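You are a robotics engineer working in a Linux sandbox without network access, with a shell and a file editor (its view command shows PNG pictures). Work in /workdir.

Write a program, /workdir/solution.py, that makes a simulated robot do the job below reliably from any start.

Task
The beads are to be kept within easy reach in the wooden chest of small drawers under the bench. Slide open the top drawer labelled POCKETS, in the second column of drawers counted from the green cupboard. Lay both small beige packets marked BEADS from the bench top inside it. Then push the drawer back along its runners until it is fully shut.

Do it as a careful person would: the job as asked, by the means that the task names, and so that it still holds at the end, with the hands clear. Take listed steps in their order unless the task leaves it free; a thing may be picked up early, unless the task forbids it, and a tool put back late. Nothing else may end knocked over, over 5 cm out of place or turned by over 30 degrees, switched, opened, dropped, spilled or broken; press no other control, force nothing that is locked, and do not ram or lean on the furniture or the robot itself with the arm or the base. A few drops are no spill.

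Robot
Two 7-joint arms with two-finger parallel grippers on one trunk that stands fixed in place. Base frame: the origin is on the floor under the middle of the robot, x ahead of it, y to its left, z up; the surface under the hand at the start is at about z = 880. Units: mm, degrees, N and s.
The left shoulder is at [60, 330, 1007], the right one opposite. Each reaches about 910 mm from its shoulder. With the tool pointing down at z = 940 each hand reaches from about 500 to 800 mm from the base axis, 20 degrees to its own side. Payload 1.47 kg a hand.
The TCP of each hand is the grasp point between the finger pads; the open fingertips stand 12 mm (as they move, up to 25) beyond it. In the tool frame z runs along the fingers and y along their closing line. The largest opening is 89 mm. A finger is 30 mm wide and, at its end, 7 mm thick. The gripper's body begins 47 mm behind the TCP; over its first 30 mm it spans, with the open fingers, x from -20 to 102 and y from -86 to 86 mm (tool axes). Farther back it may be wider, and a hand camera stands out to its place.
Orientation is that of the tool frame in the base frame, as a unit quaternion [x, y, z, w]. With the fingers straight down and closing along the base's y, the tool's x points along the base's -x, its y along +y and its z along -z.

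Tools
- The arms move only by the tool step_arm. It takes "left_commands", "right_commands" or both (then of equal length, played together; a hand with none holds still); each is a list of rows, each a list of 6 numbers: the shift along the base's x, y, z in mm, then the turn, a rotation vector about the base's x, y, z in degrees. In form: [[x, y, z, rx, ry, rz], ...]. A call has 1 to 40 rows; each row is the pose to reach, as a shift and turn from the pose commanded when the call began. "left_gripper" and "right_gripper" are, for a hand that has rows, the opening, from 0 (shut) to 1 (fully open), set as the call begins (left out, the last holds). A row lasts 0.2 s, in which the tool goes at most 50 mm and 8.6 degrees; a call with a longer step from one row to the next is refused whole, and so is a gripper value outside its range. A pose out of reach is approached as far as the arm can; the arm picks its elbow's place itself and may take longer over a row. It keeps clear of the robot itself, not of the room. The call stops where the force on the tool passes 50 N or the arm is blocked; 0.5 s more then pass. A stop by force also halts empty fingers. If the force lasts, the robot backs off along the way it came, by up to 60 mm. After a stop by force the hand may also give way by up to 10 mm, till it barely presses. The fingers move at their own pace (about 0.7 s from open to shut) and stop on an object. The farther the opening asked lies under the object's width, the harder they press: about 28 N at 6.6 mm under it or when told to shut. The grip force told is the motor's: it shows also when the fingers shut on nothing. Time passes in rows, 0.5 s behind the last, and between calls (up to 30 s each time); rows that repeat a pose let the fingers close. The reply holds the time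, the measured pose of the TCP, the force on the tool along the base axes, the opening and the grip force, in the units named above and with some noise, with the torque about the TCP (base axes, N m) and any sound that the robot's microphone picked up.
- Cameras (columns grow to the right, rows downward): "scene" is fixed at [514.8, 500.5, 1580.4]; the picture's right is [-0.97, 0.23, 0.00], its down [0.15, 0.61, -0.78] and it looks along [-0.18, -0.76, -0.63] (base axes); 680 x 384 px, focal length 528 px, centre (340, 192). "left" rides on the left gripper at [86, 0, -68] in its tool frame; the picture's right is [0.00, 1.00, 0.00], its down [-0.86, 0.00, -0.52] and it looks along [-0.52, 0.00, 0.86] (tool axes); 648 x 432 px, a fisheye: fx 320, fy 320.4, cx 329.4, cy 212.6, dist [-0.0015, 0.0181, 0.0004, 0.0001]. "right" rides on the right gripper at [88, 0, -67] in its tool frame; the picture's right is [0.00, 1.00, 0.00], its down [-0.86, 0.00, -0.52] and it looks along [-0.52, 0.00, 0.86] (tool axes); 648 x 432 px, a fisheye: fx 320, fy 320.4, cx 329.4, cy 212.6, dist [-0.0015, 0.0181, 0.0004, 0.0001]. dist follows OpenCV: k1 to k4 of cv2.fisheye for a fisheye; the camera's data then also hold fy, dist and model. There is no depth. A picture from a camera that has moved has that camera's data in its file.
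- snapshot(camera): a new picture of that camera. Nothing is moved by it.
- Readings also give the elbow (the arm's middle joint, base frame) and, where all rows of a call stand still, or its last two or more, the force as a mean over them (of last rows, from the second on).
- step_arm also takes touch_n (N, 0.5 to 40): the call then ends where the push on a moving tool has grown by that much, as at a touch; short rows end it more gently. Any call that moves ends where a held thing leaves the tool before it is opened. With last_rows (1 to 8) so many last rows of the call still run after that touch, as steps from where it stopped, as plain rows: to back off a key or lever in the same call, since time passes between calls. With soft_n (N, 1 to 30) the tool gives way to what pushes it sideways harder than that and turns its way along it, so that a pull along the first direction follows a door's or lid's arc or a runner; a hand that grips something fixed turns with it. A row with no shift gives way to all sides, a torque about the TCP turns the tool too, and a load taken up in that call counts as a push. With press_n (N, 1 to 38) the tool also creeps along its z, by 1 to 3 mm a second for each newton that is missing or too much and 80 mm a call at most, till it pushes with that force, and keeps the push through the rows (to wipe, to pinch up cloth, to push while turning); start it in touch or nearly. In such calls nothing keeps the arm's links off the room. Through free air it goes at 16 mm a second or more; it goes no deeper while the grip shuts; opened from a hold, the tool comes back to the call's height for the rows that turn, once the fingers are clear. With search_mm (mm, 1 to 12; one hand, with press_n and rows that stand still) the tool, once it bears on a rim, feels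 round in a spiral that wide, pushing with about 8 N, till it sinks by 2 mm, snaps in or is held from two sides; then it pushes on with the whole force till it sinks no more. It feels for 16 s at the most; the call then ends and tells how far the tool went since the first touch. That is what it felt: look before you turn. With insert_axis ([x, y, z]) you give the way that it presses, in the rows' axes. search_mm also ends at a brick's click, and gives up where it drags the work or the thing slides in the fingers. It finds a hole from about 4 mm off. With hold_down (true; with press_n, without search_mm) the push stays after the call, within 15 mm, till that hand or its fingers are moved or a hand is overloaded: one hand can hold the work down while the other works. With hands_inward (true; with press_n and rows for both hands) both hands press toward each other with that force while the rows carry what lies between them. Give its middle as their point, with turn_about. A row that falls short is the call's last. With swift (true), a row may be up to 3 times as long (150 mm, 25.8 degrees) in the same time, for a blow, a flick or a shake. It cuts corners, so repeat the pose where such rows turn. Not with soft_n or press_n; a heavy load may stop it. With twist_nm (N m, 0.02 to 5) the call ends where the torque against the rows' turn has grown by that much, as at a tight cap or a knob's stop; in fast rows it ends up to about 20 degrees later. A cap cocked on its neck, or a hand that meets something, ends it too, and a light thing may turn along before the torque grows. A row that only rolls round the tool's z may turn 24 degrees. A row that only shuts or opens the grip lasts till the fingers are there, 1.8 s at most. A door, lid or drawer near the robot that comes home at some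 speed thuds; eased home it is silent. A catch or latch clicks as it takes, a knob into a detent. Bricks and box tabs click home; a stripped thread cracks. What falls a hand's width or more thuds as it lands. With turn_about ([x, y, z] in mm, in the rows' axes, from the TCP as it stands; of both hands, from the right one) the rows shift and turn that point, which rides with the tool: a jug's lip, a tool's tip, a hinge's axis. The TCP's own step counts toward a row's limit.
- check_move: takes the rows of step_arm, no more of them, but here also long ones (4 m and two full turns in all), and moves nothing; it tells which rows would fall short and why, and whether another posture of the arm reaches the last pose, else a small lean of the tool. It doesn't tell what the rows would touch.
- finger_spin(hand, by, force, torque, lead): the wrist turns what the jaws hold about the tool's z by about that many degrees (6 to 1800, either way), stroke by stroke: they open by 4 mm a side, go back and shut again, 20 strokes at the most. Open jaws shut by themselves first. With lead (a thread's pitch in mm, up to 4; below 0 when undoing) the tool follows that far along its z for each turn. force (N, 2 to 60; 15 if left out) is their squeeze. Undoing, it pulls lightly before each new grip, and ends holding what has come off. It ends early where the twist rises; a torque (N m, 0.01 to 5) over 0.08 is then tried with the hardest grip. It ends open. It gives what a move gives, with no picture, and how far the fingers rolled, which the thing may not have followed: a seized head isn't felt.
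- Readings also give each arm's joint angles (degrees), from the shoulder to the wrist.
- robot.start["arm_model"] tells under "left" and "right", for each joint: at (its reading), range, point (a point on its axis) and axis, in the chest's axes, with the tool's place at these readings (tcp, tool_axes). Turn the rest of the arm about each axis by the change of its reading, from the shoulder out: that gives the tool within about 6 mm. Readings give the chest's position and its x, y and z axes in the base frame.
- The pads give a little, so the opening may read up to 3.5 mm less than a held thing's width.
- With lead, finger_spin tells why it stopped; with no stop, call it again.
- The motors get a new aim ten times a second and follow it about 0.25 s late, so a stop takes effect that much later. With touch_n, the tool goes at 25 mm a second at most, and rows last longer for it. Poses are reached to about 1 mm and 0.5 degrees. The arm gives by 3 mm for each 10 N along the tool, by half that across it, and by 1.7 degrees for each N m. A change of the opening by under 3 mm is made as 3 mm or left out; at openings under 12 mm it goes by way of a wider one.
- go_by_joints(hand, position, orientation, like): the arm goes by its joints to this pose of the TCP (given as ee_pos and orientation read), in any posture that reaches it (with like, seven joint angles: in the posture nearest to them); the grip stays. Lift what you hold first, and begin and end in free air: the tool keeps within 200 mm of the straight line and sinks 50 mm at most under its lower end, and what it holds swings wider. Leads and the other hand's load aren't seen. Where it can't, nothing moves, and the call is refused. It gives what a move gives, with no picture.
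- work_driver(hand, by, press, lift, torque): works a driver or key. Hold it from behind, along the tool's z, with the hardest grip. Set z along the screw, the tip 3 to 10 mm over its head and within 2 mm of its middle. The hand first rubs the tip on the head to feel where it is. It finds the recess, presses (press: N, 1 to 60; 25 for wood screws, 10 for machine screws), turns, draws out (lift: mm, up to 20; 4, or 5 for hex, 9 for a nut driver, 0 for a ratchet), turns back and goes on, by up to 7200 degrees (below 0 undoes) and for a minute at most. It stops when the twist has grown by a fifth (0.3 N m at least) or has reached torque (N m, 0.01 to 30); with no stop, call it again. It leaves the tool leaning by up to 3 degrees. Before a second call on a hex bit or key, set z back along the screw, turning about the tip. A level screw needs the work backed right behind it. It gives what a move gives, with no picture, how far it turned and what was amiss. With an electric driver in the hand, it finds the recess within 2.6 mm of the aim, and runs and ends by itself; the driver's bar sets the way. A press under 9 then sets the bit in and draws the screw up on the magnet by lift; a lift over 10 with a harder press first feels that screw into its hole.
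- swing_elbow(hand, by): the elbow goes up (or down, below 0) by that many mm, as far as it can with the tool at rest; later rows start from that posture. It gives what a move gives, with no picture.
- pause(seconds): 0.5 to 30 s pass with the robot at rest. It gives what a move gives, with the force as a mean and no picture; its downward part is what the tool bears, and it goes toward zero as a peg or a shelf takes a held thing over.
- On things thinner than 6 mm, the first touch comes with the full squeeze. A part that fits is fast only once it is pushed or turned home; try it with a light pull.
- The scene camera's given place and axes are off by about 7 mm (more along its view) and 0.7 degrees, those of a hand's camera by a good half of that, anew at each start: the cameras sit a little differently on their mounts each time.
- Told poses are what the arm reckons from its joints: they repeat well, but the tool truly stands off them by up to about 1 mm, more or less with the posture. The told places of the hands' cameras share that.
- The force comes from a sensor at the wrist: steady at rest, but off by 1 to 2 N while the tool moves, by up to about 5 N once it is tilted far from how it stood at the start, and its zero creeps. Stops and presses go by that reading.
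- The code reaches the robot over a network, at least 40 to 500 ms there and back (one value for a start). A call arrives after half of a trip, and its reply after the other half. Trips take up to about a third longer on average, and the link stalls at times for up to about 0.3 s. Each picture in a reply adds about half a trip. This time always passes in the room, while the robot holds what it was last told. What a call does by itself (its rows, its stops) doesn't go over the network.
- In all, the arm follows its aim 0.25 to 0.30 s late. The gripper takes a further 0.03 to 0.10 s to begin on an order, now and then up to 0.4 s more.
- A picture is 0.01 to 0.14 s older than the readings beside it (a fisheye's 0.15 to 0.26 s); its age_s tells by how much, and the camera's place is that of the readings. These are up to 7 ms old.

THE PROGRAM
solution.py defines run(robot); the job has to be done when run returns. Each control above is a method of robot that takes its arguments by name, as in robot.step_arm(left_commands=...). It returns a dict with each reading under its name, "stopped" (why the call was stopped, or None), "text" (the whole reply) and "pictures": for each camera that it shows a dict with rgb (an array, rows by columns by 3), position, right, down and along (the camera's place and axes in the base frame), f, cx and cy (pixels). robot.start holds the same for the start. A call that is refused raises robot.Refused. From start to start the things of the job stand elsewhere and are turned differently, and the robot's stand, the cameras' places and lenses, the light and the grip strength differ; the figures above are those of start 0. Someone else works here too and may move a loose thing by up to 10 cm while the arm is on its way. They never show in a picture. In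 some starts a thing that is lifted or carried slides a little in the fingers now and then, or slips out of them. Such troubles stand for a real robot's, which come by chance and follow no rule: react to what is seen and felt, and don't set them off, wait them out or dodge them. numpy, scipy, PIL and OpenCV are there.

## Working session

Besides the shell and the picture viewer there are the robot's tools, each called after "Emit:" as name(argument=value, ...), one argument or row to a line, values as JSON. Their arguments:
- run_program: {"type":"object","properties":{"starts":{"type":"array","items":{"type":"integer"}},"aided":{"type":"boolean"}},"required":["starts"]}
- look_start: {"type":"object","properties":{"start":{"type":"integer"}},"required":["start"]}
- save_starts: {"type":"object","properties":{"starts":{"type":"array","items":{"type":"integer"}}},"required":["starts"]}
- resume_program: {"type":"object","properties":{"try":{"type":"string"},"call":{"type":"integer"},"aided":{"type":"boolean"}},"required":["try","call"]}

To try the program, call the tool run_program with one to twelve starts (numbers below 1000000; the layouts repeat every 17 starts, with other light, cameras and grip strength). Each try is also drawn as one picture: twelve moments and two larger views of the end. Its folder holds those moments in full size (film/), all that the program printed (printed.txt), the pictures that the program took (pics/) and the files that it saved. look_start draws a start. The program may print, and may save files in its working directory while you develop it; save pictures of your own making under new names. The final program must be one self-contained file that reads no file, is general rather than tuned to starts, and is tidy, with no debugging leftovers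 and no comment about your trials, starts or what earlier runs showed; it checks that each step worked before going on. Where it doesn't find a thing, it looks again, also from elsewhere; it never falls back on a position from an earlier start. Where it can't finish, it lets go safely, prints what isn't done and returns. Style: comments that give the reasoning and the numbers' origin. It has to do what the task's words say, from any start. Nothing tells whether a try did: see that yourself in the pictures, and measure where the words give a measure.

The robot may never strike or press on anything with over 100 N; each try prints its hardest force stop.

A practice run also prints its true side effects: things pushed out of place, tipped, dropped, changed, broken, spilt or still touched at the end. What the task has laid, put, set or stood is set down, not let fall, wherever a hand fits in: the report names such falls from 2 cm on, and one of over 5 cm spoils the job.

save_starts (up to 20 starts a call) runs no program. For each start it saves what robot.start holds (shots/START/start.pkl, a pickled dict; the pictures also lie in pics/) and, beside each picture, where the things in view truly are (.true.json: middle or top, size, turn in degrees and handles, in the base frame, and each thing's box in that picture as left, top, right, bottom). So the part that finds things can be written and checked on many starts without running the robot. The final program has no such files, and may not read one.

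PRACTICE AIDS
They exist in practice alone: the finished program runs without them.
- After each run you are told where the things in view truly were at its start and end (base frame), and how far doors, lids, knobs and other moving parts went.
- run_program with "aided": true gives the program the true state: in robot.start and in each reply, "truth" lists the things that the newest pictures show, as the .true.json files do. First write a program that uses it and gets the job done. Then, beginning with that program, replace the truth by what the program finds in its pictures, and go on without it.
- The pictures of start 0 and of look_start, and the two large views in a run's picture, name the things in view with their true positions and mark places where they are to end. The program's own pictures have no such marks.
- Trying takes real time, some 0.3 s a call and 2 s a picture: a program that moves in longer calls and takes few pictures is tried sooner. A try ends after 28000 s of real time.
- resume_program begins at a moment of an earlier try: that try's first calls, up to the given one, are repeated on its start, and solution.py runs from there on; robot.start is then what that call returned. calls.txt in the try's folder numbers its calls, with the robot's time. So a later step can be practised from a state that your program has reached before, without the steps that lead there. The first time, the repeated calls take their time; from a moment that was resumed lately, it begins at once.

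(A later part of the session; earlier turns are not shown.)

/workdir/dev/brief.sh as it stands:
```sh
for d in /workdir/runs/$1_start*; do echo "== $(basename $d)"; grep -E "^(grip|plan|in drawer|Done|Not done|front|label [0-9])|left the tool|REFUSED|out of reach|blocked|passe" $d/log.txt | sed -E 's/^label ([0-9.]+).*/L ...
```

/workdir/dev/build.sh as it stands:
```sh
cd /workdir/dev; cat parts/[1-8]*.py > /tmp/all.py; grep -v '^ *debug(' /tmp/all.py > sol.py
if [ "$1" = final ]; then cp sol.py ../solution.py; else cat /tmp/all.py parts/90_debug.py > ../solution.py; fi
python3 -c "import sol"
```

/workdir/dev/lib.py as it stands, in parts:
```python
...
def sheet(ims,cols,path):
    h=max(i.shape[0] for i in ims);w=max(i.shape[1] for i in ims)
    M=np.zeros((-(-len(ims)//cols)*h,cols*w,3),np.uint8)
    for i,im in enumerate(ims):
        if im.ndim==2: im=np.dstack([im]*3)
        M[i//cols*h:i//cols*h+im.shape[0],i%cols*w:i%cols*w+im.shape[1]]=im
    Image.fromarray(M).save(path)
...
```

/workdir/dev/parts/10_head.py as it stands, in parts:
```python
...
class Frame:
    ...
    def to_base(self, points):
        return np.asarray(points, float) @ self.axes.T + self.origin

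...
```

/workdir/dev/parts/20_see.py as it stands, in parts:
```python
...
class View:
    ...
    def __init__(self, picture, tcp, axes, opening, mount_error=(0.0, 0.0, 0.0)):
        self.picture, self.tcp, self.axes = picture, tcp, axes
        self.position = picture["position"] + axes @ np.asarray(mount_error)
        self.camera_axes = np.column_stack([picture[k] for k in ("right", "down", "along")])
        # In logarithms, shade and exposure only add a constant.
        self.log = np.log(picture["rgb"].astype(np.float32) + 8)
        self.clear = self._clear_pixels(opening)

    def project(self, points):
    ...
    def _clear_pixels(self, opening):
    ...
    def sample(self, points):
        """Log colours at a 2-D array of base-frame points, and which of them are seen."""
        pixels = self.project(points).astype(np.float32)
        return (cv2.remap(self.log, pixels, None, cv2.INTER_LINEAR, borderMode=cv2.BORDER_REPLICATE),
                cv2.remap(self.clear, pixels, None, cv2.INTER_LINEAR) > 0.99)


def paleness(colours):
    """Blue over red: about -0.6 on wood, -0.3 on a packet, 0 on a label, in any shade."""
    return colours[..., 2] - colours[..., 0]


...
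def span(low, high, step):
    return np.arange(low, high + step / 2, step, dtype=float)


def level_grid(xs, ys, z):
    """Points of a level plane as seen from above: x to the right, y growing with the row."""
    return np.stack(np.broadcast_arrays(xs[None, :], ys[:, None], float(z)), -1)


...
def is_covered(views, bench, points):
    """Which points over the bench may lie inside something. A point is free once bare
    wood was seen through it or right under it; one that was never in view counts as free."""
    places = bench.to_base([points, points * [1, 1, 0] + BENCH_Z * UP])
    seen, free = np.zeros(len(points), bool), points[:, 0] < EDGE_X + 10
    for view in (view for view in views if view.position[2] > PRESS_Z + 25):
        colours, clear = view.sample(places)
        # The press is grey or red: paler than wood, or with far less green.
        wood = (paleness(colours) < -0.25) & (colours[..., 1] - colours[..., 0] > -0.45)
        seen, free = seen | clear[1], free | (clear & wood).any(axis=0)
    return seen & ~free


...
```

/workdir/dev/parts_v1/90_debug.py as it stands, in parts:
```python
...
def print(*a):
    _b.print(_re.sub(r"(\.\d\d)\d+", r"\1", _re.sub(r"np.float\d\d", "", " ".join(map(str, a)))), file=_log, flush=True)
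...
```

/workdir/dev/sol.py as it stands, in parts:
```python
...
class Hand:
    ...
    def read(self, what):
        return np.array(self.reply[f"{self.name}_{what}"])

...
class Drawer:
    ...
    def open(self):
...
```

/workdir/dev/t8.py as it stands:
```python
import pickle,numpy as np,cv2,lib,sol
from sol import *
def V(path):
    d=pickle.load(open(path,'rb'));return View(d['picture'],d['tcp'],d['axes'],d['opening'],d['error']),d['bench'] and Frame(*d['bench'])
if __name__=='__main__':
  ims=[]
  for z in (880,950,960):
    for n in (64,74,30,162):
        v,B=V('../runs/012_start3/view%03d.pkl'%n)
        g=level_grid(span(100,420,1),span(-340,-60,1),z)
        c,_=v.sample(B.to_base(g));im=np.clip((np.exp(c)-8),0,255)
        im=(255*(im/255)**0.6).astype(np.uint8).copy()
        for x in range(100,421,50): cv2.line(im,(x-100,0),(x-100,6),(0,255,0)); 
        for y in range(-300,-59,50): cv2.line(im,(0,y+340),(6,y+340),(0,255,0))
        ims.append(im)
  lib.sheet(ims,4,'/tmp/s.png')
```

Emit:
run_program(
  starts=[3,4,7,8,9,10,16],
)

```text
start 3: the program ran to its end; ended at 230 s after 106 calls; force stops 0; side effects: none; picture: runs/013_start3/film.png
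truly, at the start (base frame, mm): pockets drawer middle [755.0, 169.0, 732.0], slid to 0.0 (shut 0.0, open 328.0); sealed beads packet middle [593.0, 74.0, 889.0], turned 88.0 degrees; sealed beads packet middle [733.0, -112.0, 889.0], turned 166.0 degrees; stiff felt sleeve middle [640.0, -280.0, 882.0], turned -90.0 degrees; heat press power key middle [750.0, 20.0, 967.0], slid to -0.0 (shut 0.0, open 3.0)
truly, at the end (base frame, mm): pockets drawer middle [755.0, 169.0, 732.0], slid to 0.0 (shut 0.0, open 328.0); sealed beads packet middle [707.0, 118.0, 708.0], turned 89.0 degrees; sealed beads packet middle [707.0, 218.0, 708.0], turned 90.0 degrees; transfer film middle [640.0, 640.0, 880.0], turned -90.0 degrees; transfer film middle [640.0, 540.0, 880.0], turned -90.0 degrees
truly, parts that move: pockets drawer slides from 0 (shut) to 328 (open) mm: 0 at the start, 0 to 268.3 on the way, 0 at the end; heat press power key slides from 0 (shut) to 3 (open) mm: -0 at the start, -0 to -0 on the way, -0 at the end; heat press heat dial turns from 0 (shut) to 120 (open) degrees: 60 at the start, 60 to 60 on the way, 60 at the end; collars drawer slides from 0 (shut) to 328 (open) mm: 0 at the start, 0 to 0 on the way, 0 at the end; wax drawer slides from 0 (shut) to 328 (open) mm: 0 at the start, 0 to 0 on the way, 0 at the end; hooks drawer slides from 0 (shut) to 328 (open) mm: 0 at the start, 0 to 0 on the way, 0 at the end; polish drawer slides from 0 (shut) to 328 (open) mm: 0 at the start, 0 to 0 on the way, 0 at the end; chalk drawer slides from 0 (shut) to 328 (open) mm: 0 at the start, 0 to 0 on the way, 0 at the end

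start 4: the program ran to its end; ended at 205 s after 94 calls; force stops 0; side effects: none; picture: runs/013_start4/film.png
truly, at the start (base frame, mm): pockets drawer middle [705.0, 169.0, 732.0], slid to 0.0 (shut 0.0, open 328.0); sealed beads packet middle [576.0, 115.0, 889.0], turned -77.0 degrees; sealed beads packet middle [596.0, -67.0, 889.0], turned 26.0 degrees; heat press power key middle [700.0, 20.0, 967.0], slid to -0.0 (shut 0.0, open 3.0); stiff felt sleeve middle [590.0, -280.0, 882.0], turned -90.0 degrees; heat press heat dial middle [800.0, 20.0, 975.0], turned to 60.0 degrees (shut 0.0, open 120.0)
truly, at the end (base frame, mm): pockets drawer middle [705.0, 169.0, 732.0], slid to 0.0 (shut 0.0, open 328.0); sealed beads packet middle [658.0, 218.0, 708.0], turned -90.0 degrees; sealed beads packet middle [659.0, 117.0, 708.0], turned -90.0 degrees; transfer film middle [590.0, 640.0, 880.0], turned -90.0 degrees; transfer film middle [590.0, 540.0, 880.0], turned -90.0 degrees; dusty loafer middle [590.0, -830.0, 922.0], turned 180.0 degrees; stiff felt sleeve middle [590.0, -500.0, 882.0], turned -90.0 degrees
truly, parts that move: pockets drawer slides from 0 (shut) to 328 (open) mm: 0 at the start, 0 to 271.3 on the way, 0 at the end; heat press power key slides from 0 (shut) to 3 (open) mm: -0 at the start, -0 to -0 on the way, -0 at the end; heat press heat dial turns from 0 (shut) to 120 (open) degrees: 60 at the start, 60 to 60 on the way, 60 at the end; collars drawer slides from 0 (shut) to 328 (open) mm: 0 at the start, 0 to 0 on the way, 0 at the end; wax drawer slides from 0 (shut) to 328 (open) mm: 0 at the start, 0 to 0 on the way, 0 at the end; hooks drawer slides from 0 (shut) to 328 (open) mm: 0 at the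 start, 0 to 0 on the way, 0 at the end; polish drawer slides from 0 (shut) to 328 (open) mm: 0 at the start, 0 to 0 on the way, 0 at the end; chalk drawer slides from 0 (shut) to 328 (open) mm: 0 at the start, 0 to 0 on the way, 0 at the end

start 7: the program ran to its end; ended at 220 s after 97 calls; force stops 0; side effects: none; picture: runs/013_start7/film.png
truly, at the start (base frame, mm): pockets drawer middle [705.0, 169.0, 732.0], slid to 0.0 (shut 0.0, open 328.0); sealed beads packet middle [539.0, 147.0, 889.0], turned -53.0 degrees; sealed beads packet middle [533.0, 12.0, 889.0], turned 84.0 degrees; heat press power key middle [700.0, 20.0, 967.0], slid to -0.0 (shut 0.0, open 3.0); stiff felt sleeve middle [590.0, -280.0, 882.0], turned -90.0 degrees; transfer film middle [590.0, 540.0, 880.0], turned -90.0 degrees; heat press heat dial middle [800.0, 20.0, 975.0], turned to 60.0 degrees (shut 0.0, open 120.0)
truly, at the end (base frame, mm): pockets drawer middle [705.0, 169.0, 732.0], slid to 0.0 (shut 0.0, open 328.0); sealed beads packet middle [659.0, 117.0, 708.0], turned 90.0 degrees; sealed beads packet middle [659.0, 216.0, 708.0], turned -90.0 degrees; transfer film middle [590.0, 640.0, 880.0], turned -90.0 degrees; transfer film middle [590.0, 540.0, 880.0], turned -90.0 degrees; dusty loafer middle [590.0, -830.0, 922.0], turned 180.0 degrees; stiff felt sleeve middle [590.0, -500.0, 882.0], turned -90.0 degrees
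truly, parts that move: pockets drawer slides from 0 (shut) to 328 (open) mm: 0 at the start, 0 to 269.2 on the way, 0 at the end; heat press power key slides from 0 (shut) to 3 (open) mm: -0 at the start, -0 to -0 on the way, -0 at the end; heat press heat dial turns from 0 (shut) to 120 (open) degrees: 60 at the start, 60 to 60 on the way, 60 at the end; collars drawer slides from 0 (shut) to 328 (open) mm: 0 at the start, 0 to 0 on the way, 0 at the end; wax drawer slides from 0 (shut) to 328 (open) mm: 0 at the start, 0 to 0 on the way, 0 at the end; hooks drawer slides from 0 (shut) to 328 (open) mm: 0 at the start, 0 to 0 on the way, 0 at the end; polish drawer slides from 0 (shut) to 328 (open) mm: 0 at the start, 0 to 0 on the way, 0 at the end; chalk drawer slides from 0 (shut) to 328 (open) mm: 0 at the start, 0 to 0 on the way, 0 at the end

start 8: the program ran to its end; ended at 265 s after 131 calls; force stops 0; side effects: none; picture: runs/013_start8/film.png
truly, at the start (base frame, mm): pockets drawer middle [755.0, 169.0, 732.0], slid to 0.0 (shut 0.0, open 328.0); sealed beads packet middle [579.0, -111.0, 889.0], turned -88.0 degrees; sealed beads packet middle [676.0, -119.0, 889.0], turned -164.0 degrees; heat press power key middle [750.0, 20.0, 967.0], slid to -0.0 (shut 0.0, open 3.0); stiff felt sleeve middle [640.0, -280.0, 882.0], turned -90.0 degrees; transfer film middle [640.0, 540.0, 880.0], turned -90.0 degrees
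truly, at the end (base frame, mm): pockets drawer middle [755.0, 169.0, 732.0], slid to -0.0 (shut 0.0, open 328.0); sealed beads packet middle [709.0, 122.0, 708.0], turned 90.0 degrees; sealed beads packet middle [709.0, 222.0, 708.0], turned -90.0 degrees; snap fastener middle [620.0, 770.0, 883.0], turned 180.0 degrees; transfer film middle [640.0, 640.0, 880.0], turned -90.0 degrees; transfer film middle [640.0, 540.0, 880.0], turned -90.0 degrees
truly, parts that move: pockets drawer slides from 0 (shut) to 328 (open) mm: 0 at the start, 0 to 272.5 on the way, -0 at the end; heat press power key slides from 0 (shut) to 3 (open) mm: -0 at the start, -0 to -0 on the way, -0 at the end; heat press heat dial turns from 0 (shut) to 120 (open) degrees: 60 at the start, 60 to 60 on the way, 60 at the end; collars drawer slides from 0 (shut) to 328 (open) mm: 0 at the start, 0 to 0 on the way, 0 at the end; hooks drawer slides from 0 (shut) to 328 (open) mm: 0 at the start, 0 to 0 on the way, 0 at the end; wax drawer slides from 0 (shut) to 328 (open) mm: 0 at the start, 0 to 0 on the way, 0 at the end; chalk drawer slides from 0 (shut) to 328 (open) mm: 0 at the start, 0 to 0 on the way, 0 at the end; polish drawer slides from 0 (shut) to 328 (open) mm: 0 at the start, 0 to 0 on the way, 0 at the end

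start 9: the program ran to its end; ended at 245 s after 104 calls; force stops 0; side effects: none; picture: runs/013_start9/film.png
truly, at the start (base frame, mm): pockets drawer middle [755.0, 219.0, 732.0], slid to 0.0 (shut 0.0, open 328.0); sealed beads packet middle [569.0, -20.0, 889.0], turned 168.0 degrees; sealed beads packet middle [661.0, 188.0, 889.0], turned 16.0 degrees; transfer film middle [640.0, 590.0, 880.0], turned -90.0 degrees; transfer film middle [640.0, 690.0, 880.0], turned -90.0 degrees; heat press power key middle [750.0, 70.0, 967.0], slid to -0.0 (shut 0.0, open 3.0); stiff felt sleeve middle [640.0, -230.0, 882.0], turned -90.0 degrees; heat press platen middle [890.0, 280.0, 1139.0], turned to 0.0 degrees (shut 42.0, open 0.0); snap fastener middle [620.0, 820.0, 883.0], turned 180.0 degrees
truly, at the end (base frame, mm): pockets drawer middle [755.0, 219.0, 732.0], slid to 0.0 (shut 0.0, open 328.0); sealed beads packet middle [707.0, 168.0, 708.0], turned 90.0 degrees; sealed beads packet middle [708.0, 268.0, 708.0], turned -90.0 degrees; transfer film middle [640.0, 690.0, 880.0], turned -90.0 degrees; transfer film middle [640.0, 590.0, 880.0], turned -90.0 degrees; snap fastener middle [620.0, 820.0, 883.0], turned 180.0 degrees; dusty loafer middle [640.0, -780.0, 922.0], turned 180.0 degrees
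truly, parts that move: pockets drawer slides from 0 (shut) to 328 (open) mm: 0 at the start, 0 to 266.8 on the way, 0 at the end; heat press power key slides from 0 (shut) to 3 (open) mm: -0 at the start, -0 to -0 on the way, -0 at the end; heat press platen turns from 42 (shut) to 0 (open) degrees: 0 at the start, 0 to 0 on the way, 0 at the end; heat press heat dial turns from 0 (shut) to 120 (open) degrees: 60 at the start, 60 to 60 on the way, 60 at the end; wax drawer slides from 0 (shut) to 328 (open) mm: 0 at the start, 0 to 0 on the way, 0 at the end; collars drawer slides from 0 (shut) to 328 (open) mm: 0 at the start, 0 to 0 on the way, 0 at the end; hooks drawer slides from 0 (shut) to 328 (open) mm: 0 at the start, 0 to 0 on the way, 0 at the end; polish drawer slides from 0 (shut) to 328 (open) mm: 0 at the start, 0 to 0 on the way, 0 at the end

start 10: the program ran to its end; ended at 249 s after 106 calls; force stops 0; side effects: none; picture: runs/013_start10/film.png
truly, at the start (base frame, mm): pockets drawer middle [755.0, 119.0, 732.0], slid to 0.0 (shut 0.0, open 328.0); sealed beads packet middle [577.0, -17.0, 889.0], turned -65.0 degrees; sealed beads packet middle [701.0, -179.0, 889.0], turned -173.0 degrees; stiff felt sleeve middle [640.0, -330.0, 882.0], turned -90.0 degrees; heat press power key middle [750.0, -30.0, 967.0], slid to -0.0 (shut 0.0, open 3.0)
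truly, at the end (base frame, mm): pockets drawer middle [755.0, 119.0, 732.0], slid to 0.0 (shut 0.0, open 328.0); sealed beads packet middle [708.0, 72.0, 708.0], turned 90.0 degrees; sealed beads packet middle [708.0, 170.0, 708.0], turned -90.0 degrees; transfer film middle [640.0, 590.0, 880.0], turned -90.0 degrees; stiff felt sleeve middle [640.0, -550.0, 882.0], turned -90.0 degrees
truly, parts that move: pockets drawer slides from 0 (shut) to 328 (open) mm: 0 at the start, 0 to 269.3 on the way, 0 at the end; heat press power key slides from 0 (shut) to 3 (open) mm: -0 at the start, -0 to -0 on the way, -0 at the end; heat press heat dial turns from 0 (shut) to 120 (open) degrees: 60 at the start, 60 to 60 on the way, 60 at the end; collars drawer slides from 0 (shut) to 328 (open) mm: 0 at the start, 0 to 0 on the way, 0 at the end; wax drawer slides from 0 (shut) to 328 (open) mm: 0 at the start, 0 to 0 on the way, 0 at the end; hooks drawer slides from 0 (shut) to 328 (open) mm: 0 at the start, 0 to 0 on the way, 0 at the end; chalk drawer slides from 0 (shut) to 328 (open) mm: 0 at the start, 0 to 0 on the way, 0 at the end; polish drawer slides from 0 (shut) to 328 (open) mm: 0 at the start, 0 to 0 on the way, 0 at the end

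start 16: the program ran to its end; ended at 236 s after 98 calls; force stops 0; side effects: none; picture: runs/013_start16/film.png
truly, at the start (base frame, mm): pockets drawer middle [755.0, 169.0, 732.0], slid to 0.0 (shut 0.0, open 328.0); sealed beads packet middle [604.0, 163.0, 889.0], turned -101.0 degrees; sealed beads packet middle [594.0, -111.0, 889.0], turned 69.0 degrees; stiff felt sleeve middle [640.0, -280.0, 882.0], turned -90.0 degrees; heat press power key middle [750.0, 20.0, 967.0], slid to -0.0 (shut 0.0, open 3.0)
truly, at the end (base frame, mm): pockets drawer middle [755.0, 169.0, 732.0], slid to 0.0 (shut 0.0, open 328.0); sealed beads packet middle [709.0, 220.0, 708.0], turned -90.0 degrees; sealed beads packet middle [708.0, 119.0, 708.0], turned 90.0 degrees; transfer film middle [640.0, 640.0, 880.0], turned -90.0 degrees; transfer film middle [640.0, 540.0, 880.0], turned -90.0 degrees
truly, parts that move: pockets drawer slides from 0 (shut) to 328 (open) mm: 0 at the start, 0 to 270.7 on the way, 0 at the end; heat press power key slides from 0 (shut) to 3 (open) mm: -0 at the start, -0 to -0 on the way, -0 at the end; heat press heat dial turns from 0 (shut) to 120 (open) degrees: 60 at the start, 60 to 60 on the way, 60 at the end; collars drawer slides from 0 (shut) to 328 (open) mm: 0 at the start, 0 to 0 on the way, 0 at the end; hooks drawer slides from 0 (shut) to 328 (open) mm: 0 at the start, 0 to 0 on the way, 0 at the end; wax drawer slides from 0 (shut) to 328 (open) mm: 0 at the start, 0 to 0 on the way, 0 at the end; chalk drawer slides from 0 (shut) to 328 (open) mm: 0 at the start, 0 to 0 on the way, 0 at the end; polish drawer slides from 0 (shut) to 328 (open) mm: 0 at the start, 0 to 0 on the way, 0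 at the end
```

```bash
cd /workdir/dev; sh brief.sh 013 900; cut -c1-200 ../runs/013_start8/log.txt | sed -n 25,110p
```

```text
== 013_start10
grip right (1, 0) -51;L0.89;F-0.95;plan 0 0 [  16. -137.] left ((-64.0), 0, 0, -50.0);D1;plan 60 0 [ 139. -297.] right ((7.00), -8, 12, 50.0);plan 82 2 [ 144. -297.] right ((8.00), 0, 12, 50.0);D2;L0.82;F0.24;DONE;

== 013_start16
grip right (1, 0) -51;L0.91;F-0.63;plan 0 0 [  33. -282.] right ((70.00), 0, 0, -50.0);D1;plan 0 0 [44. -6.] left ((-100.99), 0, 0, 50.0);D2;L0.85;F0.44;DONE;

== 013_start3
grip right (1, 0) -51;L0.9;F-1.80;plan 0 0 [ 32. -96.] left ((89.00), 0, 0, -50.0);D1;plan 12 0 [ 171. -281.] right ((-14.00), 0, 12, 50.0);plan 59 0 [  81. -288.] right ((-11.99), -8, 0, 50.0);D2;L0.86;F0.44;DONE;

== 013_start4
grip right (1, 0) -52;L0.92;F-1.05;plan 0 0 [ 62. -54.] left ((-77.99), 0, 0, 50.0);D1;plan 12 0 [  87. -235.] left ((25.00), 0, 12, -50.0);D2;L0.86;F0.18;DONE;

== 013_start7
grip right (1, 0) -52;L0.87;F-1.26;plan 0 0 [  23. -159.] left ((84.0), 0, 0, 50.0);D1;plan 0 0 [ 25. -20.] left ((-53.99), 0, 0, -50.0);D2;L0.82;F0.08;DONE;

== 013_start8
grip right (1, 0) -51;L0.89;F-2.95;plan 0 0 [  14. -285.] right ((-88.0), 0, 0, -50.0);D1;plan 12 0 [ 115. -290.] right ((15.99), 0, 12, 50.0);  [62] 135s r [584.9, -118.6, 940.6] F[0.3, 0.0, -0.3] w42.9/0 stopped in row 4 (right hand): the held thing left the tool;D1;plan 8 0 [  97. -286.] right ((16.00), 0, 0, 50.0);plan 12 0 [  98. -233.] right ((15.99), 0, 12, 50.0);D2;L0.88;F0.09;DONE;

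== 013_start9
grip right (1, 15) -37;L0.92;F-1.91;plan 0 0 [   8. -238.] left ((-12.00), 0, 0, -50.0);plan 0 0 [101. -33.] left ((16.00), 0, 0, 50.0);D1;plan 12 0 [ 101. -271.] left ((-11.99), 0, 12, -50.0);D2;L0.83;F0.09;DONE;

  [25] 61s r [250.6, -658.4, 1060.1] q[18, -44, -54, 119, -34, 90, 7] F[-0.2, 0.2, 0.1] w28.5/0
  [26] 64s r [249.7, -658.7, 1060.4] q[-58, -19, -2, 121, -1, 78, -24] F[0.0, 0.0, 0.0] w28.5/0
packets [([16.0, -276.0], 273, (0.89)), ([112.0, -282.0], 196, (0.88))]
packets [([14.0, -285.0], 272, (0.89)), ([111.0, -293.0], 195, (0.85))]
plan 0 0 [  14. -285.] right ((-88.0), 0, 0, -50.0)
  [28] 72s r [575.0, -114.1, 1005.6] q[-24, 27, 60, 89, -24, 78, 126] F[0.0, -0.1, 0.2] w66.6/0
  [30] snap right
packets [([115.0, -290.0], 196, (0.92)), ([18.0, -282.0], 271, (0.88))]
  [31] 76s r [578.2, -111.3, 946.2] q[-24, 31, 58, 95, -27, 70, 130] F[0.2, 0.3, 0.8] w66.6/0
  [33] snap right
packets [([115.0, -290.0], 196, (0.82)), ([18.0, -281.0], 271, (0.76))]
  [34] 79s r [578.3, -109.5, 937.7] q[-23, 31, 58, 96, -28, 69, 130] F[-0.1, 0.0, 0.3] w66.6/0
  [35] 82s r [578.1, -110.2, 905.4] q[-22, 33, 56, 99, -29, 65, 131] F[-0.1, 0.1, 0.0] w66.6/0
  [36] 84s r [578.3, -110.2, 905.9] q[-22, 32, 56, 99, -30, 65, 131] F[-0.1, -0.2, 0.4] w49.3/16
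  [37] 85s r [578.3, -110.3, 937.5] q[-24, 31, 58, 96, -28, 69, 130] F[0.0, -0.2, -0.4] w49.3/17
  [38] 86s r [580.8, -109.8, 937.3] q[-23, 32, 58, 95, -28, 69, 130] F[-0.1, 0.0, -0.4] w49.3/16
  [39] 91s r [562.3, 74.8, 938.3] q[2, 55, 71, 72, -58, 86, -1] F[0.5, -0.4, -0.5] w49.3/17
  [40] 92s r [559.9, 101.1, 937.4] q[3, 57, 72, 71, -60, 83, -22] F[0.2, -0.1, -0.5] w49.3/17
  [41] 94s r [437.0, 120.4, 937.1] q[-2, 54, 80, 87, -53, 84, -10] F[-0.2, 0.3, -0.6] w49.3/16
  [42] 102s r [437.3, 121.0, 746.7] q[1, 67, 66, 94, -67, 66, -4] F[0.1, 0.0, -0.5] w49.3/16
  [43] 106s r [437.3, 120.9, 724.7] q[2, 68, 64, 94, -68, 64, -4] F[0.2, -0.1, 0.4] w49.3/16 stopped in row 16 (right hand): TOUCH
  [44] 108s r [437.3, 120.8, 724.6] q[2, 68, 64, 94, -68, 64, -4] F[0.2, 0.0, 0.2] w59.5/0
  [45] 111s r [436.8, 120.4, 937.6] q[-1, 53, 79, 87, -52, 83, -10] F[0.0, -0.2, 0.0] w59.5/0
  [46] 112s r [436.9, 120.1, 1000.7] q[1, 50, 82, 79, -49, 91, -13] F[0.2, -0.1, 0.1] w59.5/0
  [48] 116s r [412.0, 171.3, 1050.1] q[15, 30, 64, 85, -52, 79, 85] F[0.8, -0.2, 0.0] w88.3/0
  [50] snap right
in drawer [([-122.7, -45.0], 90, (0.85))]
plan 12 0 [ 115. -290.] right ((15.99), 0, 12, 50.0)
  [52] 121s r [652.6, -125.2, 1005.6] q[-31, 41, 73, 85, -45, 72, 28] F[-0.1, 0.8, 0.4] w65.6/0
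  [54] snap right
packets [([114.0, -289.0], 196, (0.89))]
  [55] 124s r [663.1, -121.0, 947.1] q[-28, 45, 68, 88, -48, 66, 30] F[0.4, -0.3, 0.0] w65.6/0
  [57] snap right
packets [([114.0, -289.0], 196, (0.78))]
  [58] 127s r [665.0, -120.6, 939.3] q[-28, 45, 67, 88, -49, 65, 30] F[0.3, 0.1, 0.2] w65.6/0
  [59] 130s r [671.5, -119.1, 908.2] q[-27, 48, 65, 88, -52, 62, 31] F[0.5, -0.1, 0.2] w65.6/0
  [60] 132s r [671.6, -119.2, 908.2] q[-27, 48, 65, 88, -52, 62, 31] F[0.2, -0.1, -0.1] w49.3/17
  [61] 133s r [671.4, -119.3, 940.7] q[-27, 46, 66, 86, -49, 66, 29] F[0.4, -0.2, -0.7] w49.3/16
  [62] 135s r [584.9, -118.6, 940.6] q[-43, 36, 78, 108, -46, 58, 36] F[0.3, 0.0, -0.3] w42.9/0 stopped in row 4 (right hand): the held thing left the tool
  [63] 136s r [584.5, -118.8, 940.5] q[-43, 36, 78, 108, -46, 59, 36] F[0.2, -0.1, 0.0] w59.5/0
  [64] 137s r [584.5, -118.8, 940.6] q[-43, 36, 78, 108, -46, 59, 36] F[0.3, -0.1, 0.2] w59.5/0
  [65] 138s r [585.3, -118.9, 1000.7] q[-45, 33, 83, 102, -40, 65, 32] F[0.4, 0.0, -0.1] w59.5/0
  [67] 141s r [413.1, 170.9, 1050.7] q[15, 30, 65, 85, -52, 79, 84] F[1.0, -0.5, 0.3] w89.0/0
  [69] snap right
in drawer [([-122.7, -45.0], 90, (0.85))]
  [71] 145s r [600.5, 170.6, 1050.0] q[10, 52, 67, 60, -54, 69, 18] F[0.8, -0.6, -0.6] w89.0/0
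  [73] snap right
packets []
  [75] 150s r [600.1, -79.2, 1049.9] q[-40, 24, 80, 102, -45, 59, 54] F[0.7, -0.5, -0.4] w89.0/0
  [77] snap right
packets [([97.0, -286.0], 196, (0.92))]
plan 8 0 [  97. -286.] right ((16.00), 0, 0, 50.0)
  [79] 156s r [658.1, -114.5, 1006.3] q[-13, 49, 64, 60, -43, 92, 22] F[-0.3, -0.2, 0.3] w65.6/0
  [81] snap right
packets [([96.0, -287.0], 196, (0.9))]
  [82] 159s r [656.6, -115.6, 945.9] q[-17, 51, 65, 71, -45, 84, 26] F[-0.1, 0.3, 0.1] w65.6/0
  [84] snap right
packets [([98.0, -233.0], 196, (0.79))]
  [85] 162s r [657.3, -114.2, 1005.4] q[-13, 48, 64, 61, -42, 92, 23] F[0.1, 0.1, 0.0] w65.6/0
plan 12 0 [  98. -233.] right ((15.99), 0, 12, 50.0)
  [87] 164s r [635.8, -68.0, 1006.3] q[-23, 42, 71, 83, -46, 73, 33] F[0.3, -0.2, 0.2] w65.6/0
  [89] snap right
packets [([98.0, -232.0], 196, (0.87))]
  [90] 167s r [647.2, -63.5, 947.6] q[-21, 45, 66, 86, -49, 67, 35] F[0.5, -0.1, 0.0] w65.6/0
  [92] snap right
packets [([98.0, -233.0], 196, (0.83))]
  [93] 170s r [649.3, -64.2, 939.4] q[-21, 46, 66, 86, -50, 66, 35] F[0.5, -0.2, 0.2] w65.6/0
  [94] 173s r [655.7, -62.2, 908.0] q[-20, 49, 64, 86, -53, 64, 36] F[0.2, 0.0, 0.2] w65.6/0
  [95] 174s r [655.8, -62.2, 908.5] q[-20, 49, 64, 86, -52, 64, 36] F[0.4, 0.0, 0.1] w49.3/16
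  [96] 176s r [655.3, -62.4, 940.5] q[-20, 47, 66, 84, -50, 67, 35] F[0.0, 0.0, -0.8] w49.3/16
  [97] 177s r [580.7, -63.0, 940.7] q[-32, 38, 74, 103, -47, 61, 41] F[0.3, -0.6, -0.9] w49.3/16
  [98] 180s r [560.2, 101.1, 940.3] q[-9, 56, 77, 84, -58, 68, -22] F[0.4, -0.5, -0.6] w49.3/16
  [99] 182s r [437.2, 217.7, 940.5] q[10, 58, 75, 76, -53, 73, -11] F[0.1, 0.1, -0.6] w49.3/16
  [100] 191s r [437.2, 218.0, 749.6] q[11, 71, 63, 83, -64, 55, -6] F[0.0, 0.1, -0.6] w49.3/17
  [101] 195s r [437.1, 218.2, 727.3] q[12, 73, 61, 82, -65, 53, -6] F[0.2, 0.2, 0.4] w49.3/16 stopped in row 17 (right hand): TOUCH
  [102] 196s r [437.1, 218.2, 727.3] q[12, 73, 61, 82, -65, 53, -6] F[0.1, 0.0, 0.2] w59.5/0
  [103] 199s r [437.4, 217.6, 939.7] q[10, 57, 74, 76, -52, 72, -11] F[-0.1, -0.2, -0.4] w59.5/0
  [104] 200s r [437.5, 217.8, 1000.3] q[13, 53, 75, 69, -48, 79, -14] F[0.1, 0.1, 0.4] w59.5/0
  [106] 204s r [412.1, 170.7, 1050.5] q[16, 28, 62, 86, -51, 77, 84] F[0.8, -0.2, -0.2] w88.3/0
  [108] snap right
in drawer [([-123.7, 55.0], 270, (0.85)), ([-122.7, -45.0], 90, (0.84))]
  [110] 212s r [251.0, -657.9, 1060.1] q[-39, -21, -17, 121, -6, 78, 61] F[0.3, 0.2, 0.1] w89.0/0
  [111] 214s r [250.6, -658.3, 1059.8] q[-67, -20, 6, 121, 2, 78, 53] F[-0.2, 0.2, 0.1] w89.0/0
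  [112] 219s r [248.5, -69.9, 1027.8] q[-1, -44, 40, 134, 27, 84, -24] F[0.0, -0.1, 0.1] w28.5/0
  [113] 221s r [247.6, 70.0, 1019.9] q[-4, -16, 62, 115, 15, 73, -38] F[0.1, -0.5, 0.0] w28.5/0
  [114] 224s r [247.4, 170.3, 800.6] q[40, 34, 46, 115, -73, 62, 40] F[1.2, -0.8, -0.2] w28.5/0
```

```bash
cd /workdir/dev; cut -c1-250 ../runs/013_start3/log.txt | sed -n 60,100p; echo; cut -c1-250 ../runs/013_start10/log.txt | sed -n 50,92p
```

```text
  [60] 127s r [706.2, -107.8, 1005.9] q[-1, 41, 39, 62, -34, 76, 48] F[0.2, 0.3, -0.6] w66.3/0
plan 59 0 [  81. -288.] right ((-11.99), -8, 0, 50.0)
  [62] 129s r [642.1, -104.5, 1008.6] q[3, 43, 40, 55, -32, 95, 47] F[0.1, 0.5, 0.0] w66.3/0
  [64] snap right
packets [([82.0, -288.0], 168, (0.92))]
  [65] 132s r [641.8, -112.8, 949.0] q[-1, 42, 40, 68, -31, 85, 49] F[0.1, 0.3, 0.1] w66.3/0
  [67] snap right
packets [([81.0, -288.0], 168, (0.91))]
  [68] 135s r [641.0, -114.9, 941.0] q[-2, 41, 39, 70, -31, 83, 49] F[0.3, 0.3, -0.1] w66.3/0
  [69] 138s r [640.0, -118.1, 909.1] q[-4, 42, 41, 74, -33, 79, 51] F[0.3, 0.4, 0.0] w66.3/0
  [70] 139s r [639.9, -118.1, 909.4] q[-4, 42, 41, 74, -33, 79, 51] F[0.2, 0.4, 0.3] w50.4/17
  [71] 140s r [639.5, -118.4, 941.3] q[-3, 41, 41, 71, -32, 83, 49] F[0.1, 0.2, -0.8] w50.4/17
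  [72] 142s r [578.4, -117.9, 941.1] q[-10, 29, 44, 90, -26, 76, 52] F[0.1, 0.3, -0.4] w50.4/17
  [73] 146s r [560.1, 97.7, 941.1] q[21, 38, 31, 74, -26, 68, 145] F[0.1, 0.4, -0.7] w50.4/17
  [74] 148s r [438.9, 217.9, 941.5] q[38, 47, 32, 58, -23, 80, 156] F[0.0, 0.4, -0.6] w50.4/18
  [75] 157s r [438.8, 218.5, 746.8] q[37, 59, 29, 71, -30, 58, 160] F[-0.2, 0.5, -0.4] w50.4/17
  [76] 160s r [439.0, 218.6, 731.5] q[37, 60, 28, 70, -30, 56, 160] F[0.1, 0.6, 0.0] w50.4/17 stopped in row 12 (right hand): TOUCH
  [77] 162s r [439.0, 218.6, 731.5] q[37, 60, 28, 70, -30, 56, 160] F[0.0, 0.2, 0.0] w59.7/0
  [78] 164s r [438.6, 218.2, 941.7] q[38, 47, 32, 58, -23, 81, 156] F[-0.1, 0.5, -0.4] w59.7/0
  [79] 166s r [439.4, 218.6, 999.4] q[43, 49, 31, 44, -23, 92, 154] F[0.1, 0.2, -0.5] w59.7/0
  [81] 169s r [413.4, 167.8, 1050.3] q[29, 20, 41, 87, -39, 71, 78] F[0.1, 0.3, -0.2] w88.5/0
  [83] snap right
in drawer [([-120.0, 49.0], 90, (0.89)), ([-120.0, -51.0], 90, (0.89))]
  [85] 177s r [249.9, -658.7, 1060.0] q[-19, -24, -33, 121, -13, 80, 67] F[0.1, 0.5, -0.1] w88.5/0
  [86] 180s r [249.8, -659.5, 1060.9] q[-67, -20, 6, 121, 2, 78, 53] F[0.1, 0.5, -0.1] w88.5/0
  [87] 185s r [250.6, -70.3, 1027.9] q[-1, -44, 40, 134, 27, 83, -24] F[1.0, 0.2, 0.1] w28.5/0
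  [88] 187s r [250.4, 69.7, 1020.0] q[-4, -16, 62, 115, 15, 73, -37] F[0.1, 0.5, 0.1] w28.5/0
  [89] 190s r [250.8, 169.4, 799.7] q[40, 34, 46, 115, -73, 62, 40] F[0.2, 0.2, -0.2] w28.5/0
  [91] snap right
label 0.86 [-239.    -0.4  777.9]
label at [-237.    -1.9  776.5]
  [92] 192s r [268.4, 169.6, 776.1] q[40, 38, 43, 114, -77, 60, 41] F[0.3, 0.4, -0.1] w28.5/0
  [93] 195s r [285.3, 168.9, 751.5] q[40, 41, 40, 113, -80, 59, 42] F[0.2, 0.3, -0.2] w28.5/0
  [94] 196s r [285.8, 169.0, 752.0] q[40, 41, 40, 113, -80, 59, 42] F[2.7, 0.5, 2.0] w9.9/28
  [95] 201s r [526.0, 168.8, 747.6] q[40, 54, 23, 93, -108, 60, 44] F[-4.7, -1.6, 2.5] w9.6/28
pulled 25.56
  [96] 206s r [552.8, 169.1, 747.5] q[39, 56, 22, 89, -108, 58, 42] F[0.2, 1.3, 0.7] w9.6/28 stopped in row 23 (right hand): TOUCH
pulled -1.24
  [97] 207s r [552.8, 169.1, 747.5] q[39, 56, 22, 89, -108, 58, 42] F[0.0, 1.2, 0.3] w9.6/28
  [98] 209s r [552.8, 169.1, 747.6] q[39, 56, 22, 89, -108, 58, 42] F[0.3, 0.3, -0.2] w28.5/0
  [99] 210s r [539.5, 168.3, 755.8] q[40, 54, 23, 91, -107, 60, 43] F[0.5, 0.3, -0.3] w28.5/0

in drawer [([-117.6, -43.0], 90, (0.92))]
  [51] 125s l [250.2, 659.3, 1059.9] q[-15, -25, -37, 120, -15, 81, 44] F[0.0, 0.0, -0.2] w88.9/0
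  [52] 127s l [249.8, 658.9, 1060.3] q[-66, -19, 5, 121, 2, 78, 28] F[0.0, -0.1, -0.4] w88.9/0
plan 60 0 [ 139. -297.] right ((7.00), -8, 12, 50.0)
  [54] 132s r [671.1, -165.1, 1008.4] q[-11, 28, 39, 82, -31, 69, 26] F[-0.2, -0.4, 0.5] w66.4/0
  [56] snap right
packets [([144.0, -297.0], 188, (0.87))]
  [57] 135s r [689.2, -172.7, 951.4] q[-11, 34, 39, 84, -35, 63, 26] F[-0.4, 0.2, 0.8] w66.4/0
  [59] snap right
packets [([144.0, -297.0], 188, (0.86))]
  [60] 139s r [670.6, -165.6, 1009.2] q[-11, 28, 40, 82, -31, 69, 26] F[-0.3, 0.0, 0.0] w66.4/0
plan 82 2 [ 144. -297.] right ((8.00), 0, 12, 50.0)
  [62] 141s r [677.9, -181.9, 1005.7] q[-18, 28, 42, 84, -24, 64, 19] F[-0.3, -0.1, 0.1] w66.4/0
  [64] snap right
packets [([144.0, -297.0], 188, (0.88))]
  [65] 145s r [690.2, -179.4, 947.9] q[-18, 33, 42, 87, -28, 58, 22] F[-0.4, -0.2, 0.9] w66.4/0
  [67] snap right
packets [([144.0, -297.0], 188, (0.81))]
  [68] 148s r [692.0, -180.1, 939.1] q[-18, 34, 41, 87, -28, 57, 22] F[-0.7, 0.3, 0.3] w66.4/0
  [69] 151s r [698.2, -178.7, 907.9] q[-16, 37, 39, 88, -30, 54, 23] F[-0.5, 0.1, 0.4] w66.4/0
  [70] 153s r [698.1, -178.7, 908.2] q[-16, 37, 39, 88, -30, 54, 23] F[-0.1, 0.0, 0.6] w49.3/21
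  [71] 154s r [698.4, -179.3, 939.9] q[-16, 35, 40, 85, -28, 58, 22] F[-0.4, -0.3, -0.5] w49.3/21
  [72] 156s r [577.6, -178.5, 939.7] q[-29, 10, 48, 117, -14, 45, 18] F[-0.2, -0.1, -0.3] w49.3/21
  [73] 160s r [558.5, 49.6, 939.3] q[-12, 36, 60, 96, -34, 53, -33] F[-0.4, -0.1, -0.5] w49.3/22
  [74] 162s r [438.7, 167.0, 939.7] q[6, 38, 59, 91, -30, 59, -20] F[-0.2, -0.3, -0.5] w49.3/21
  [75] 170s r [438.4, 166.6, 748.4] q[12, 54, 46, 97, -45, 39, -13] F[-0.3, -0.1, -0.4] w49.3/21
  [76] 175s r [439.0, 167.5, 726.9] q[14, 56, 44, 96, -47, 37, -12] F[-0.1, 0.1, 0.9] w49.3/21 stopped in row 17 (right hand): TOUCH
  [77] 176s r [439.0, 167.5, 726.9] q[14, 56, 44, 96, -47, 37, -12] F[-0.2, 0.0, 0.4] w59.2/0
  [78] 179s r [438.9, 166.5, 940.7] q[5, 38, 60, 91, -31, 59, -20] F[-0.2, -0.4, 0.1] w59.2/0
  [79] 180s r [437.9, 166.6, 1000.3] q[6, 36, 62, 85, -27, 67, -22] F[0.1, -0.2, -0.3] w59.2/0
  [81] 184s r [413.9, 120.5, 1050.0] q[16, 12, 49, 98, -34, 66, 75] F[-0.4, 0.3, 0.5] w88.9/0
  [83] snap right
in drawer [([-117.6, -49.0], 90, (0.85)), ([-118.6, 49.0], 270, (0.84))]
  [85] 193s r [250.5, -658.1, 1060.4] q[-27, -22, -27, 121, -10, 80, 62] F[0.0, -0.2, 0.2] w88.9/0
  [86] 196s r [249.8, -659.4, 1060.1] q[-67, -20, 6, 121, 2, 78, 50] F[-0.1, 0.3, 0.2] w88.9/0
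  [87] 201s r [249.0, -108.9, 1027.8] q[0, -48, 34, 138, 25, 85, -28] F[0.1, 0.2, 0.2] w27.9/0
  [88] 203s r [249.4, 22.0, 1020.4] q[3, -25, 50, 123, 20, 75, -45] F[-0.2, 0.1, 0.3] w27.9/0
  [89] 206s r [249.4, 121.8, 800.3] q[36, 26, 46, 126, -72, 56, 42] F[-0.8, 0.1, 0.6] w27.9/0
  [91] snap right
label 0.82 [-239.6   -0.4  777.9]
label at [-237.8   -2.   776.5]
  [92] 209s r [267.5, 121.8, 775.4] q[36, 30, 42, 124, -77, 55, 44] F[-0.9, 0.0, 0.4] w27.9/0
  [93] 212s r [283.8, 121.6, 751.3] q[37, 34, 39, 123, -81, 54, 46] F[-0.6, 0.1, 0.5] w27.9/0
```

```bash
cd /workdir/dev; cat > t10.py <<'E'
from t8 import *
import glob
R={'felt':((10,150),(-510,-385)),'box':((175,330),(-200,-95)),'platen':((190,330),(-60,150)),'wood':((-10,140),(-360,250))}
for d in sorted(glob.glob('../runs/01[23]_start*')):
    out={k:[] for k in R}
    for p in sorted(glob.glob(d+'/view*.pkl')):
        v,B=V(p)
        if v.position[2]<985 or B is None: continue
        res={}
        for k,(xs,ys) in R.items():
            c,cl=v.sample(B.to_base(level_grid(span(*xs,5),span(*ys,5),880)))
            if cl.sum()>50: res[k]=c[cl]
        w=res['wood'];w=w[paleness(w)<-0.25];ref=np.percentile(w[:,1],75)
        for k in res: out[k].append(np.r_[np.percentile(res[k][:,1]-ref,[10,50,90]),np.median(paleness(res[k]))])
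    print(d[-12:],' '.join('%s %s'%(k,np.round(np.r_[np.max(out[k],0)[:3],np.median(out[k],0)[3]],2)) for k in R if out[k] and k!='wood'))
E
python3 t10.py
```

```text
s/012_start0 box [-2.85 -1.35 -1.06 -0.38] platen [-1.32 -0.92 -0.67 -0.11]
s/012_start1 felt [-0.38 -0.33 -0.28 -0.11] box [-2.76 -0.93 -0.68 -0.13] platen [-1.59 -1.18 -0.88 -0.22]
/012_start11 felt [-0.41 -0.33 -0.29 -0.18] box [-3.04 -0.95 -0.77 -0.21] platen [-1.03 -0.7  -0.45 -0.24]
/012_start13 felt [-0.27 -0.22 -0.18 -0.14] box [-1.34 -0.91 -0.69 -0.07] platen [-0.89 -0.8  -0.42 -0.12]
/012_start14 felt [-0.32 -0.28 -0.23 -0.15]
s/012_start3 felt [-0.31 -0.26 -0.22 -0.08] box [-1.3  -0.89 -0.8  -0.12] platen [-0.89 -0.87 -0.02  0.07]
s/012_start5 felt [-0.26 -0.2  -0.15 -0.05] box [-0.95 -0.77 -0.6   0.02] platen [-2.1  -1.86 -1.55 -0.12]
s/012_start6 felt [-0.2  -0.16 -0.11 -0.07] box [-0.86 -0.79 -0.5   0.07]
/013_start10 felt [-0.31 -0.26 -0.21 -0.1 ] box [-1.15 -0.77 -0.73 -0.24] platen [-1.07 -0.79 -0.51 -0.12]
/013_start16 felt [-0.29 -0.23 -0.17 -0.22] box [-1.25 -1.   -0.9  -0.18] platen [-2.05 -1.47 -1.3  -0.65]
s/013_start3 felt [-0.25 -0.21 -0.17 -0.08] box [-1.35 -1.13 -0.85 -0.18] platen [-0.92 -0.89 -0.06  0.02]
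s/013_start4 felt [-0.51 -0.35 -0.25 -0.11] box [-3.04 -1.24 -0.98 -0.45] platen [-1.88 -1.5  -1.04 -0.62]
s/013_start7 felt [-0.18 -0.13 -0.09 -0.16] box [-3.14 -0.88 -0.68 -0.15] platen [-0.77 -0.58 -0.11 -0.11]
s/013_start8 felt [-0.4  -0.34 -0.22 -0.21] box [-0.85 -0.82 -0.21 -0.08] platen [-0.96 -0.84 -0.74 -0.95]
s/013_start9 felt [ 0.04  0.1   0.14 -0.24] box [-1.24 -0.91 -0.86 -0.38] platen [-1.02 -0.92 -0.88 -1.09]
```

```bash
cd /workdir/dev; cat > t10.py <<'E'
from t8 import *
import glob
R={'felt':((10,150),(-510,-385)),'box':((175,260),(-200,-95)),'platen':((190,260),(-60,150))}
for d in sorted(glob.glob('../runs/01[23]_start*')):
    out={k:[] for k in R}
    for p in sorted(glob.glob(d+'/view*.pkl')):
        v,B=V(p)
        if v.position[2]<985 or B is None: continue
        ref=np.percentile(v.log[::4,::4,1],90)
        for k,(xs,ys) in R.items():
            c,cl=v.sample(B.to_base(level_grid(span(*xs,5),span(*ys,5),880)))
            out[k].append(np.where(cl,c[...,1]-ref,-9))
    print(d[-12:],' '.join('%s %s'%(k,np.round(np.percentile(np.max(out[k],0),[5,50,95]),2)) for k in R))
E
python3 t10.py
```

```text
s/012_start0 felt [-9.  -9.  -0.6] box [-1.91 -1.38 -0.94] platen [-9.   -1.09 -0.63]
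s/012_start1 felt [-9.   -0.66 -0.29] box [-2.65 -1.02 -0.77] platen [-1.45 -1.15 -0.86]
/012_start11 felt [-9.   -0.35 -0.27] box [-3.06 -0.99 -0.69] platen [-1.04 -0.74 -0.41]
/012_start13 felt [-9.   -0.35 -0.21] box [-3.18 -0.95 -0.57] platen [-9.   -0.76 -0.25]
/012_start14 felt [-0.41 -0.3  -0.24] box [-9. -9. -9.] platen [-9. -9. -9.]
s/012_start3 felt [-0.37 -0.29 -0.21] box [-1.31 -0.88 -0.73] platen [-0.93 -0.87 -0.16]
s/012_start5 felt [-0.37 -0.25 -0.18] box [-9.   -1.23 -0.62] platen [-9.  -9.  -1.7]
s/012_start6 felt [-0.65 -0.25 -0.18] box [-9.   -9.   -0.52] platen [-9. -9. -9.]
/013_start10 felt [-9.   -0.28 -0.22] box [-1.2  -0.79 -0.73] platen [-1.26 -0.82 -0.42]
/013_start16 felt [-9.   -0.51 -0.21] box [-9.   -3.13 -1.01] platen [-9.   -1.61 -1.33]
s/013_start3 felt [-0.4  -0.32 -0.22] box [-1.37 -1.13 -0.84] platen [-9.   -0.95 -0.85]
s/013_start4 felt [-9.   -0.38 -0.26] box [-9.   -1.76 -0.94] platen [-2.02 -1.52 -1.  ]
s/013_start7 felt [-9.   -9.   -0.18] box [-3.2  -1.03 -0.71] platen [-1.73 -0.85 -0.45]
s/013_start8 felt [-0.42 -0.34 -0.28] box [-1.14 -0.82 -0.23] platen [-0.94 -0.82 -0.4 ]
s/013_start9 felt [-0.44 -0.18 -0.13] box [-1.27 -0.91 -0.84] platen [-9.   -9.   -0.88]
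```

```bash
cd /workdir/dev; cat > ed.py <<'E'
def sub(path,a,b):
    s=open(path).read(); assert s.count(a)==1,(path,a,s.count(a)); open(path,'w').write(s.replace(a,b))
H,S,A,J,D=['/workdir/dev/parts/%s.py'%n for n in ('10_head','20_see','30_hand','40_job','90_debug')]
E
python3 - <<'E'
from ed import *
sub(S,'''        self.clear = self._clear_pixels(opening)
''','''        self.bright = np.percentile(self.log[..., 1], 90)  # the lit bench top, where it is in view
        self.clear = self._clear_pixels(opening)
''')
sub(S,'''    """Which points over the bench may lie inside something. A point is free once bare
    wood was seen through it or right under it; one that was never in view counts as free."""
''','''    """Which points over the bench may lie inside the heat press. A point is free once the
    bench was seen through it or right under it; one that was never in view counts as free."""
''')
sub(S,'''        # The press is grey or red: paler than wood, or with far less green.
        wood = (paleness(colours) < -0.25) & (colours[..., 1] - colours[..., 0] > -0.45)
        seen, free = seen | clear[1], free | (clear & wood).any(axis=0)
''','''        # The press is slate or red: paler than wood, or with far less green. It is also
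        # darker by 0.7 or more, and the flat felt, film and packets by 0.4 at most.
        wood = (paleness(colours) < -0.25) & (colours[..., 1] - colours[..., 0] > -0.45)
        flat = wood | (colours[..., 1] > view.bright - 0.5)
        seen, free = seen | clear[1], free | (clear & flat).any(axis=0)
''')
E
sh build.sh; cat > t11.py <<'E'
from t8 import *
import glob,sys
ims=[]
for d in sys.argv[1:]:
    vs=[V(p) for p in sorted(glob.glob('../runs/%s/view*.pkl'%d))]
    B=vs[-1][1];views=[v for v,_ in vs]
    g=level_grid(span(-30,330,2),span(-560,300,2),945)
    c=is_covered(views,B,g.reshape(-1,3)).reshape(g.shape[:2])
    im=np.dstack([255-200*c]*3).astype(np.uint8).copy()
    cv2.rectangle(im,((165+30)//2,(-207+560)//2),(179,(-85+560)//2),(255,0,0))
    cv2.line(im,(0,0),(0,999),(0,0,255));ims.append(im)
lib.sheet(ims,8,'/tmp/s.png')
E
python3 t11.py 012_start3 013_start3 013_start10 013_start8 012_start5 012_start1 013_start9 012_start13
```

```text
Traceback (most recent call last):
  File "/workdir/dev/t11.py", line 8, in <module>
    c=is_covered(views,B,g.reshape(-1,3)).reshape(g.shape[:2])
      ~~~~~~~~~~^^^^^^^^^^^^^^^^^^^^^^^^^
  File "/workdir/dev/sol.py", line 329, in is_covered
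    colours, clear = view.sample(places)
                     ~~~~~~~~~~~^^^^^^^^
  File "/workdir/dev/sol.py", line 140, in sample
    return (cv2.remap(self.log, pixels, None, cv2.INTER_LINEAR, borderMode=cv2.BORDER_REPLICATE),
            ~~~~~~~~~^^^^^^^^^^^^^^^^^^^^^^^^^^^^^^^^^^^^^^^^^^^^^^^^^^^^^^^^^^^^^^^^^^^^^^^^^^^
cv2.error: OpenCV(4.12.0) /io/opencv/modules/imgproc/src/imgwarp.cpp:1713: error: (-215:Assertion failed) dst.cols < SHRT_MAX && dst.rows < SHRT_MAX && src.cols < SHRT_MAX && src.rows < SHRT_MAX in function 'remap'
```

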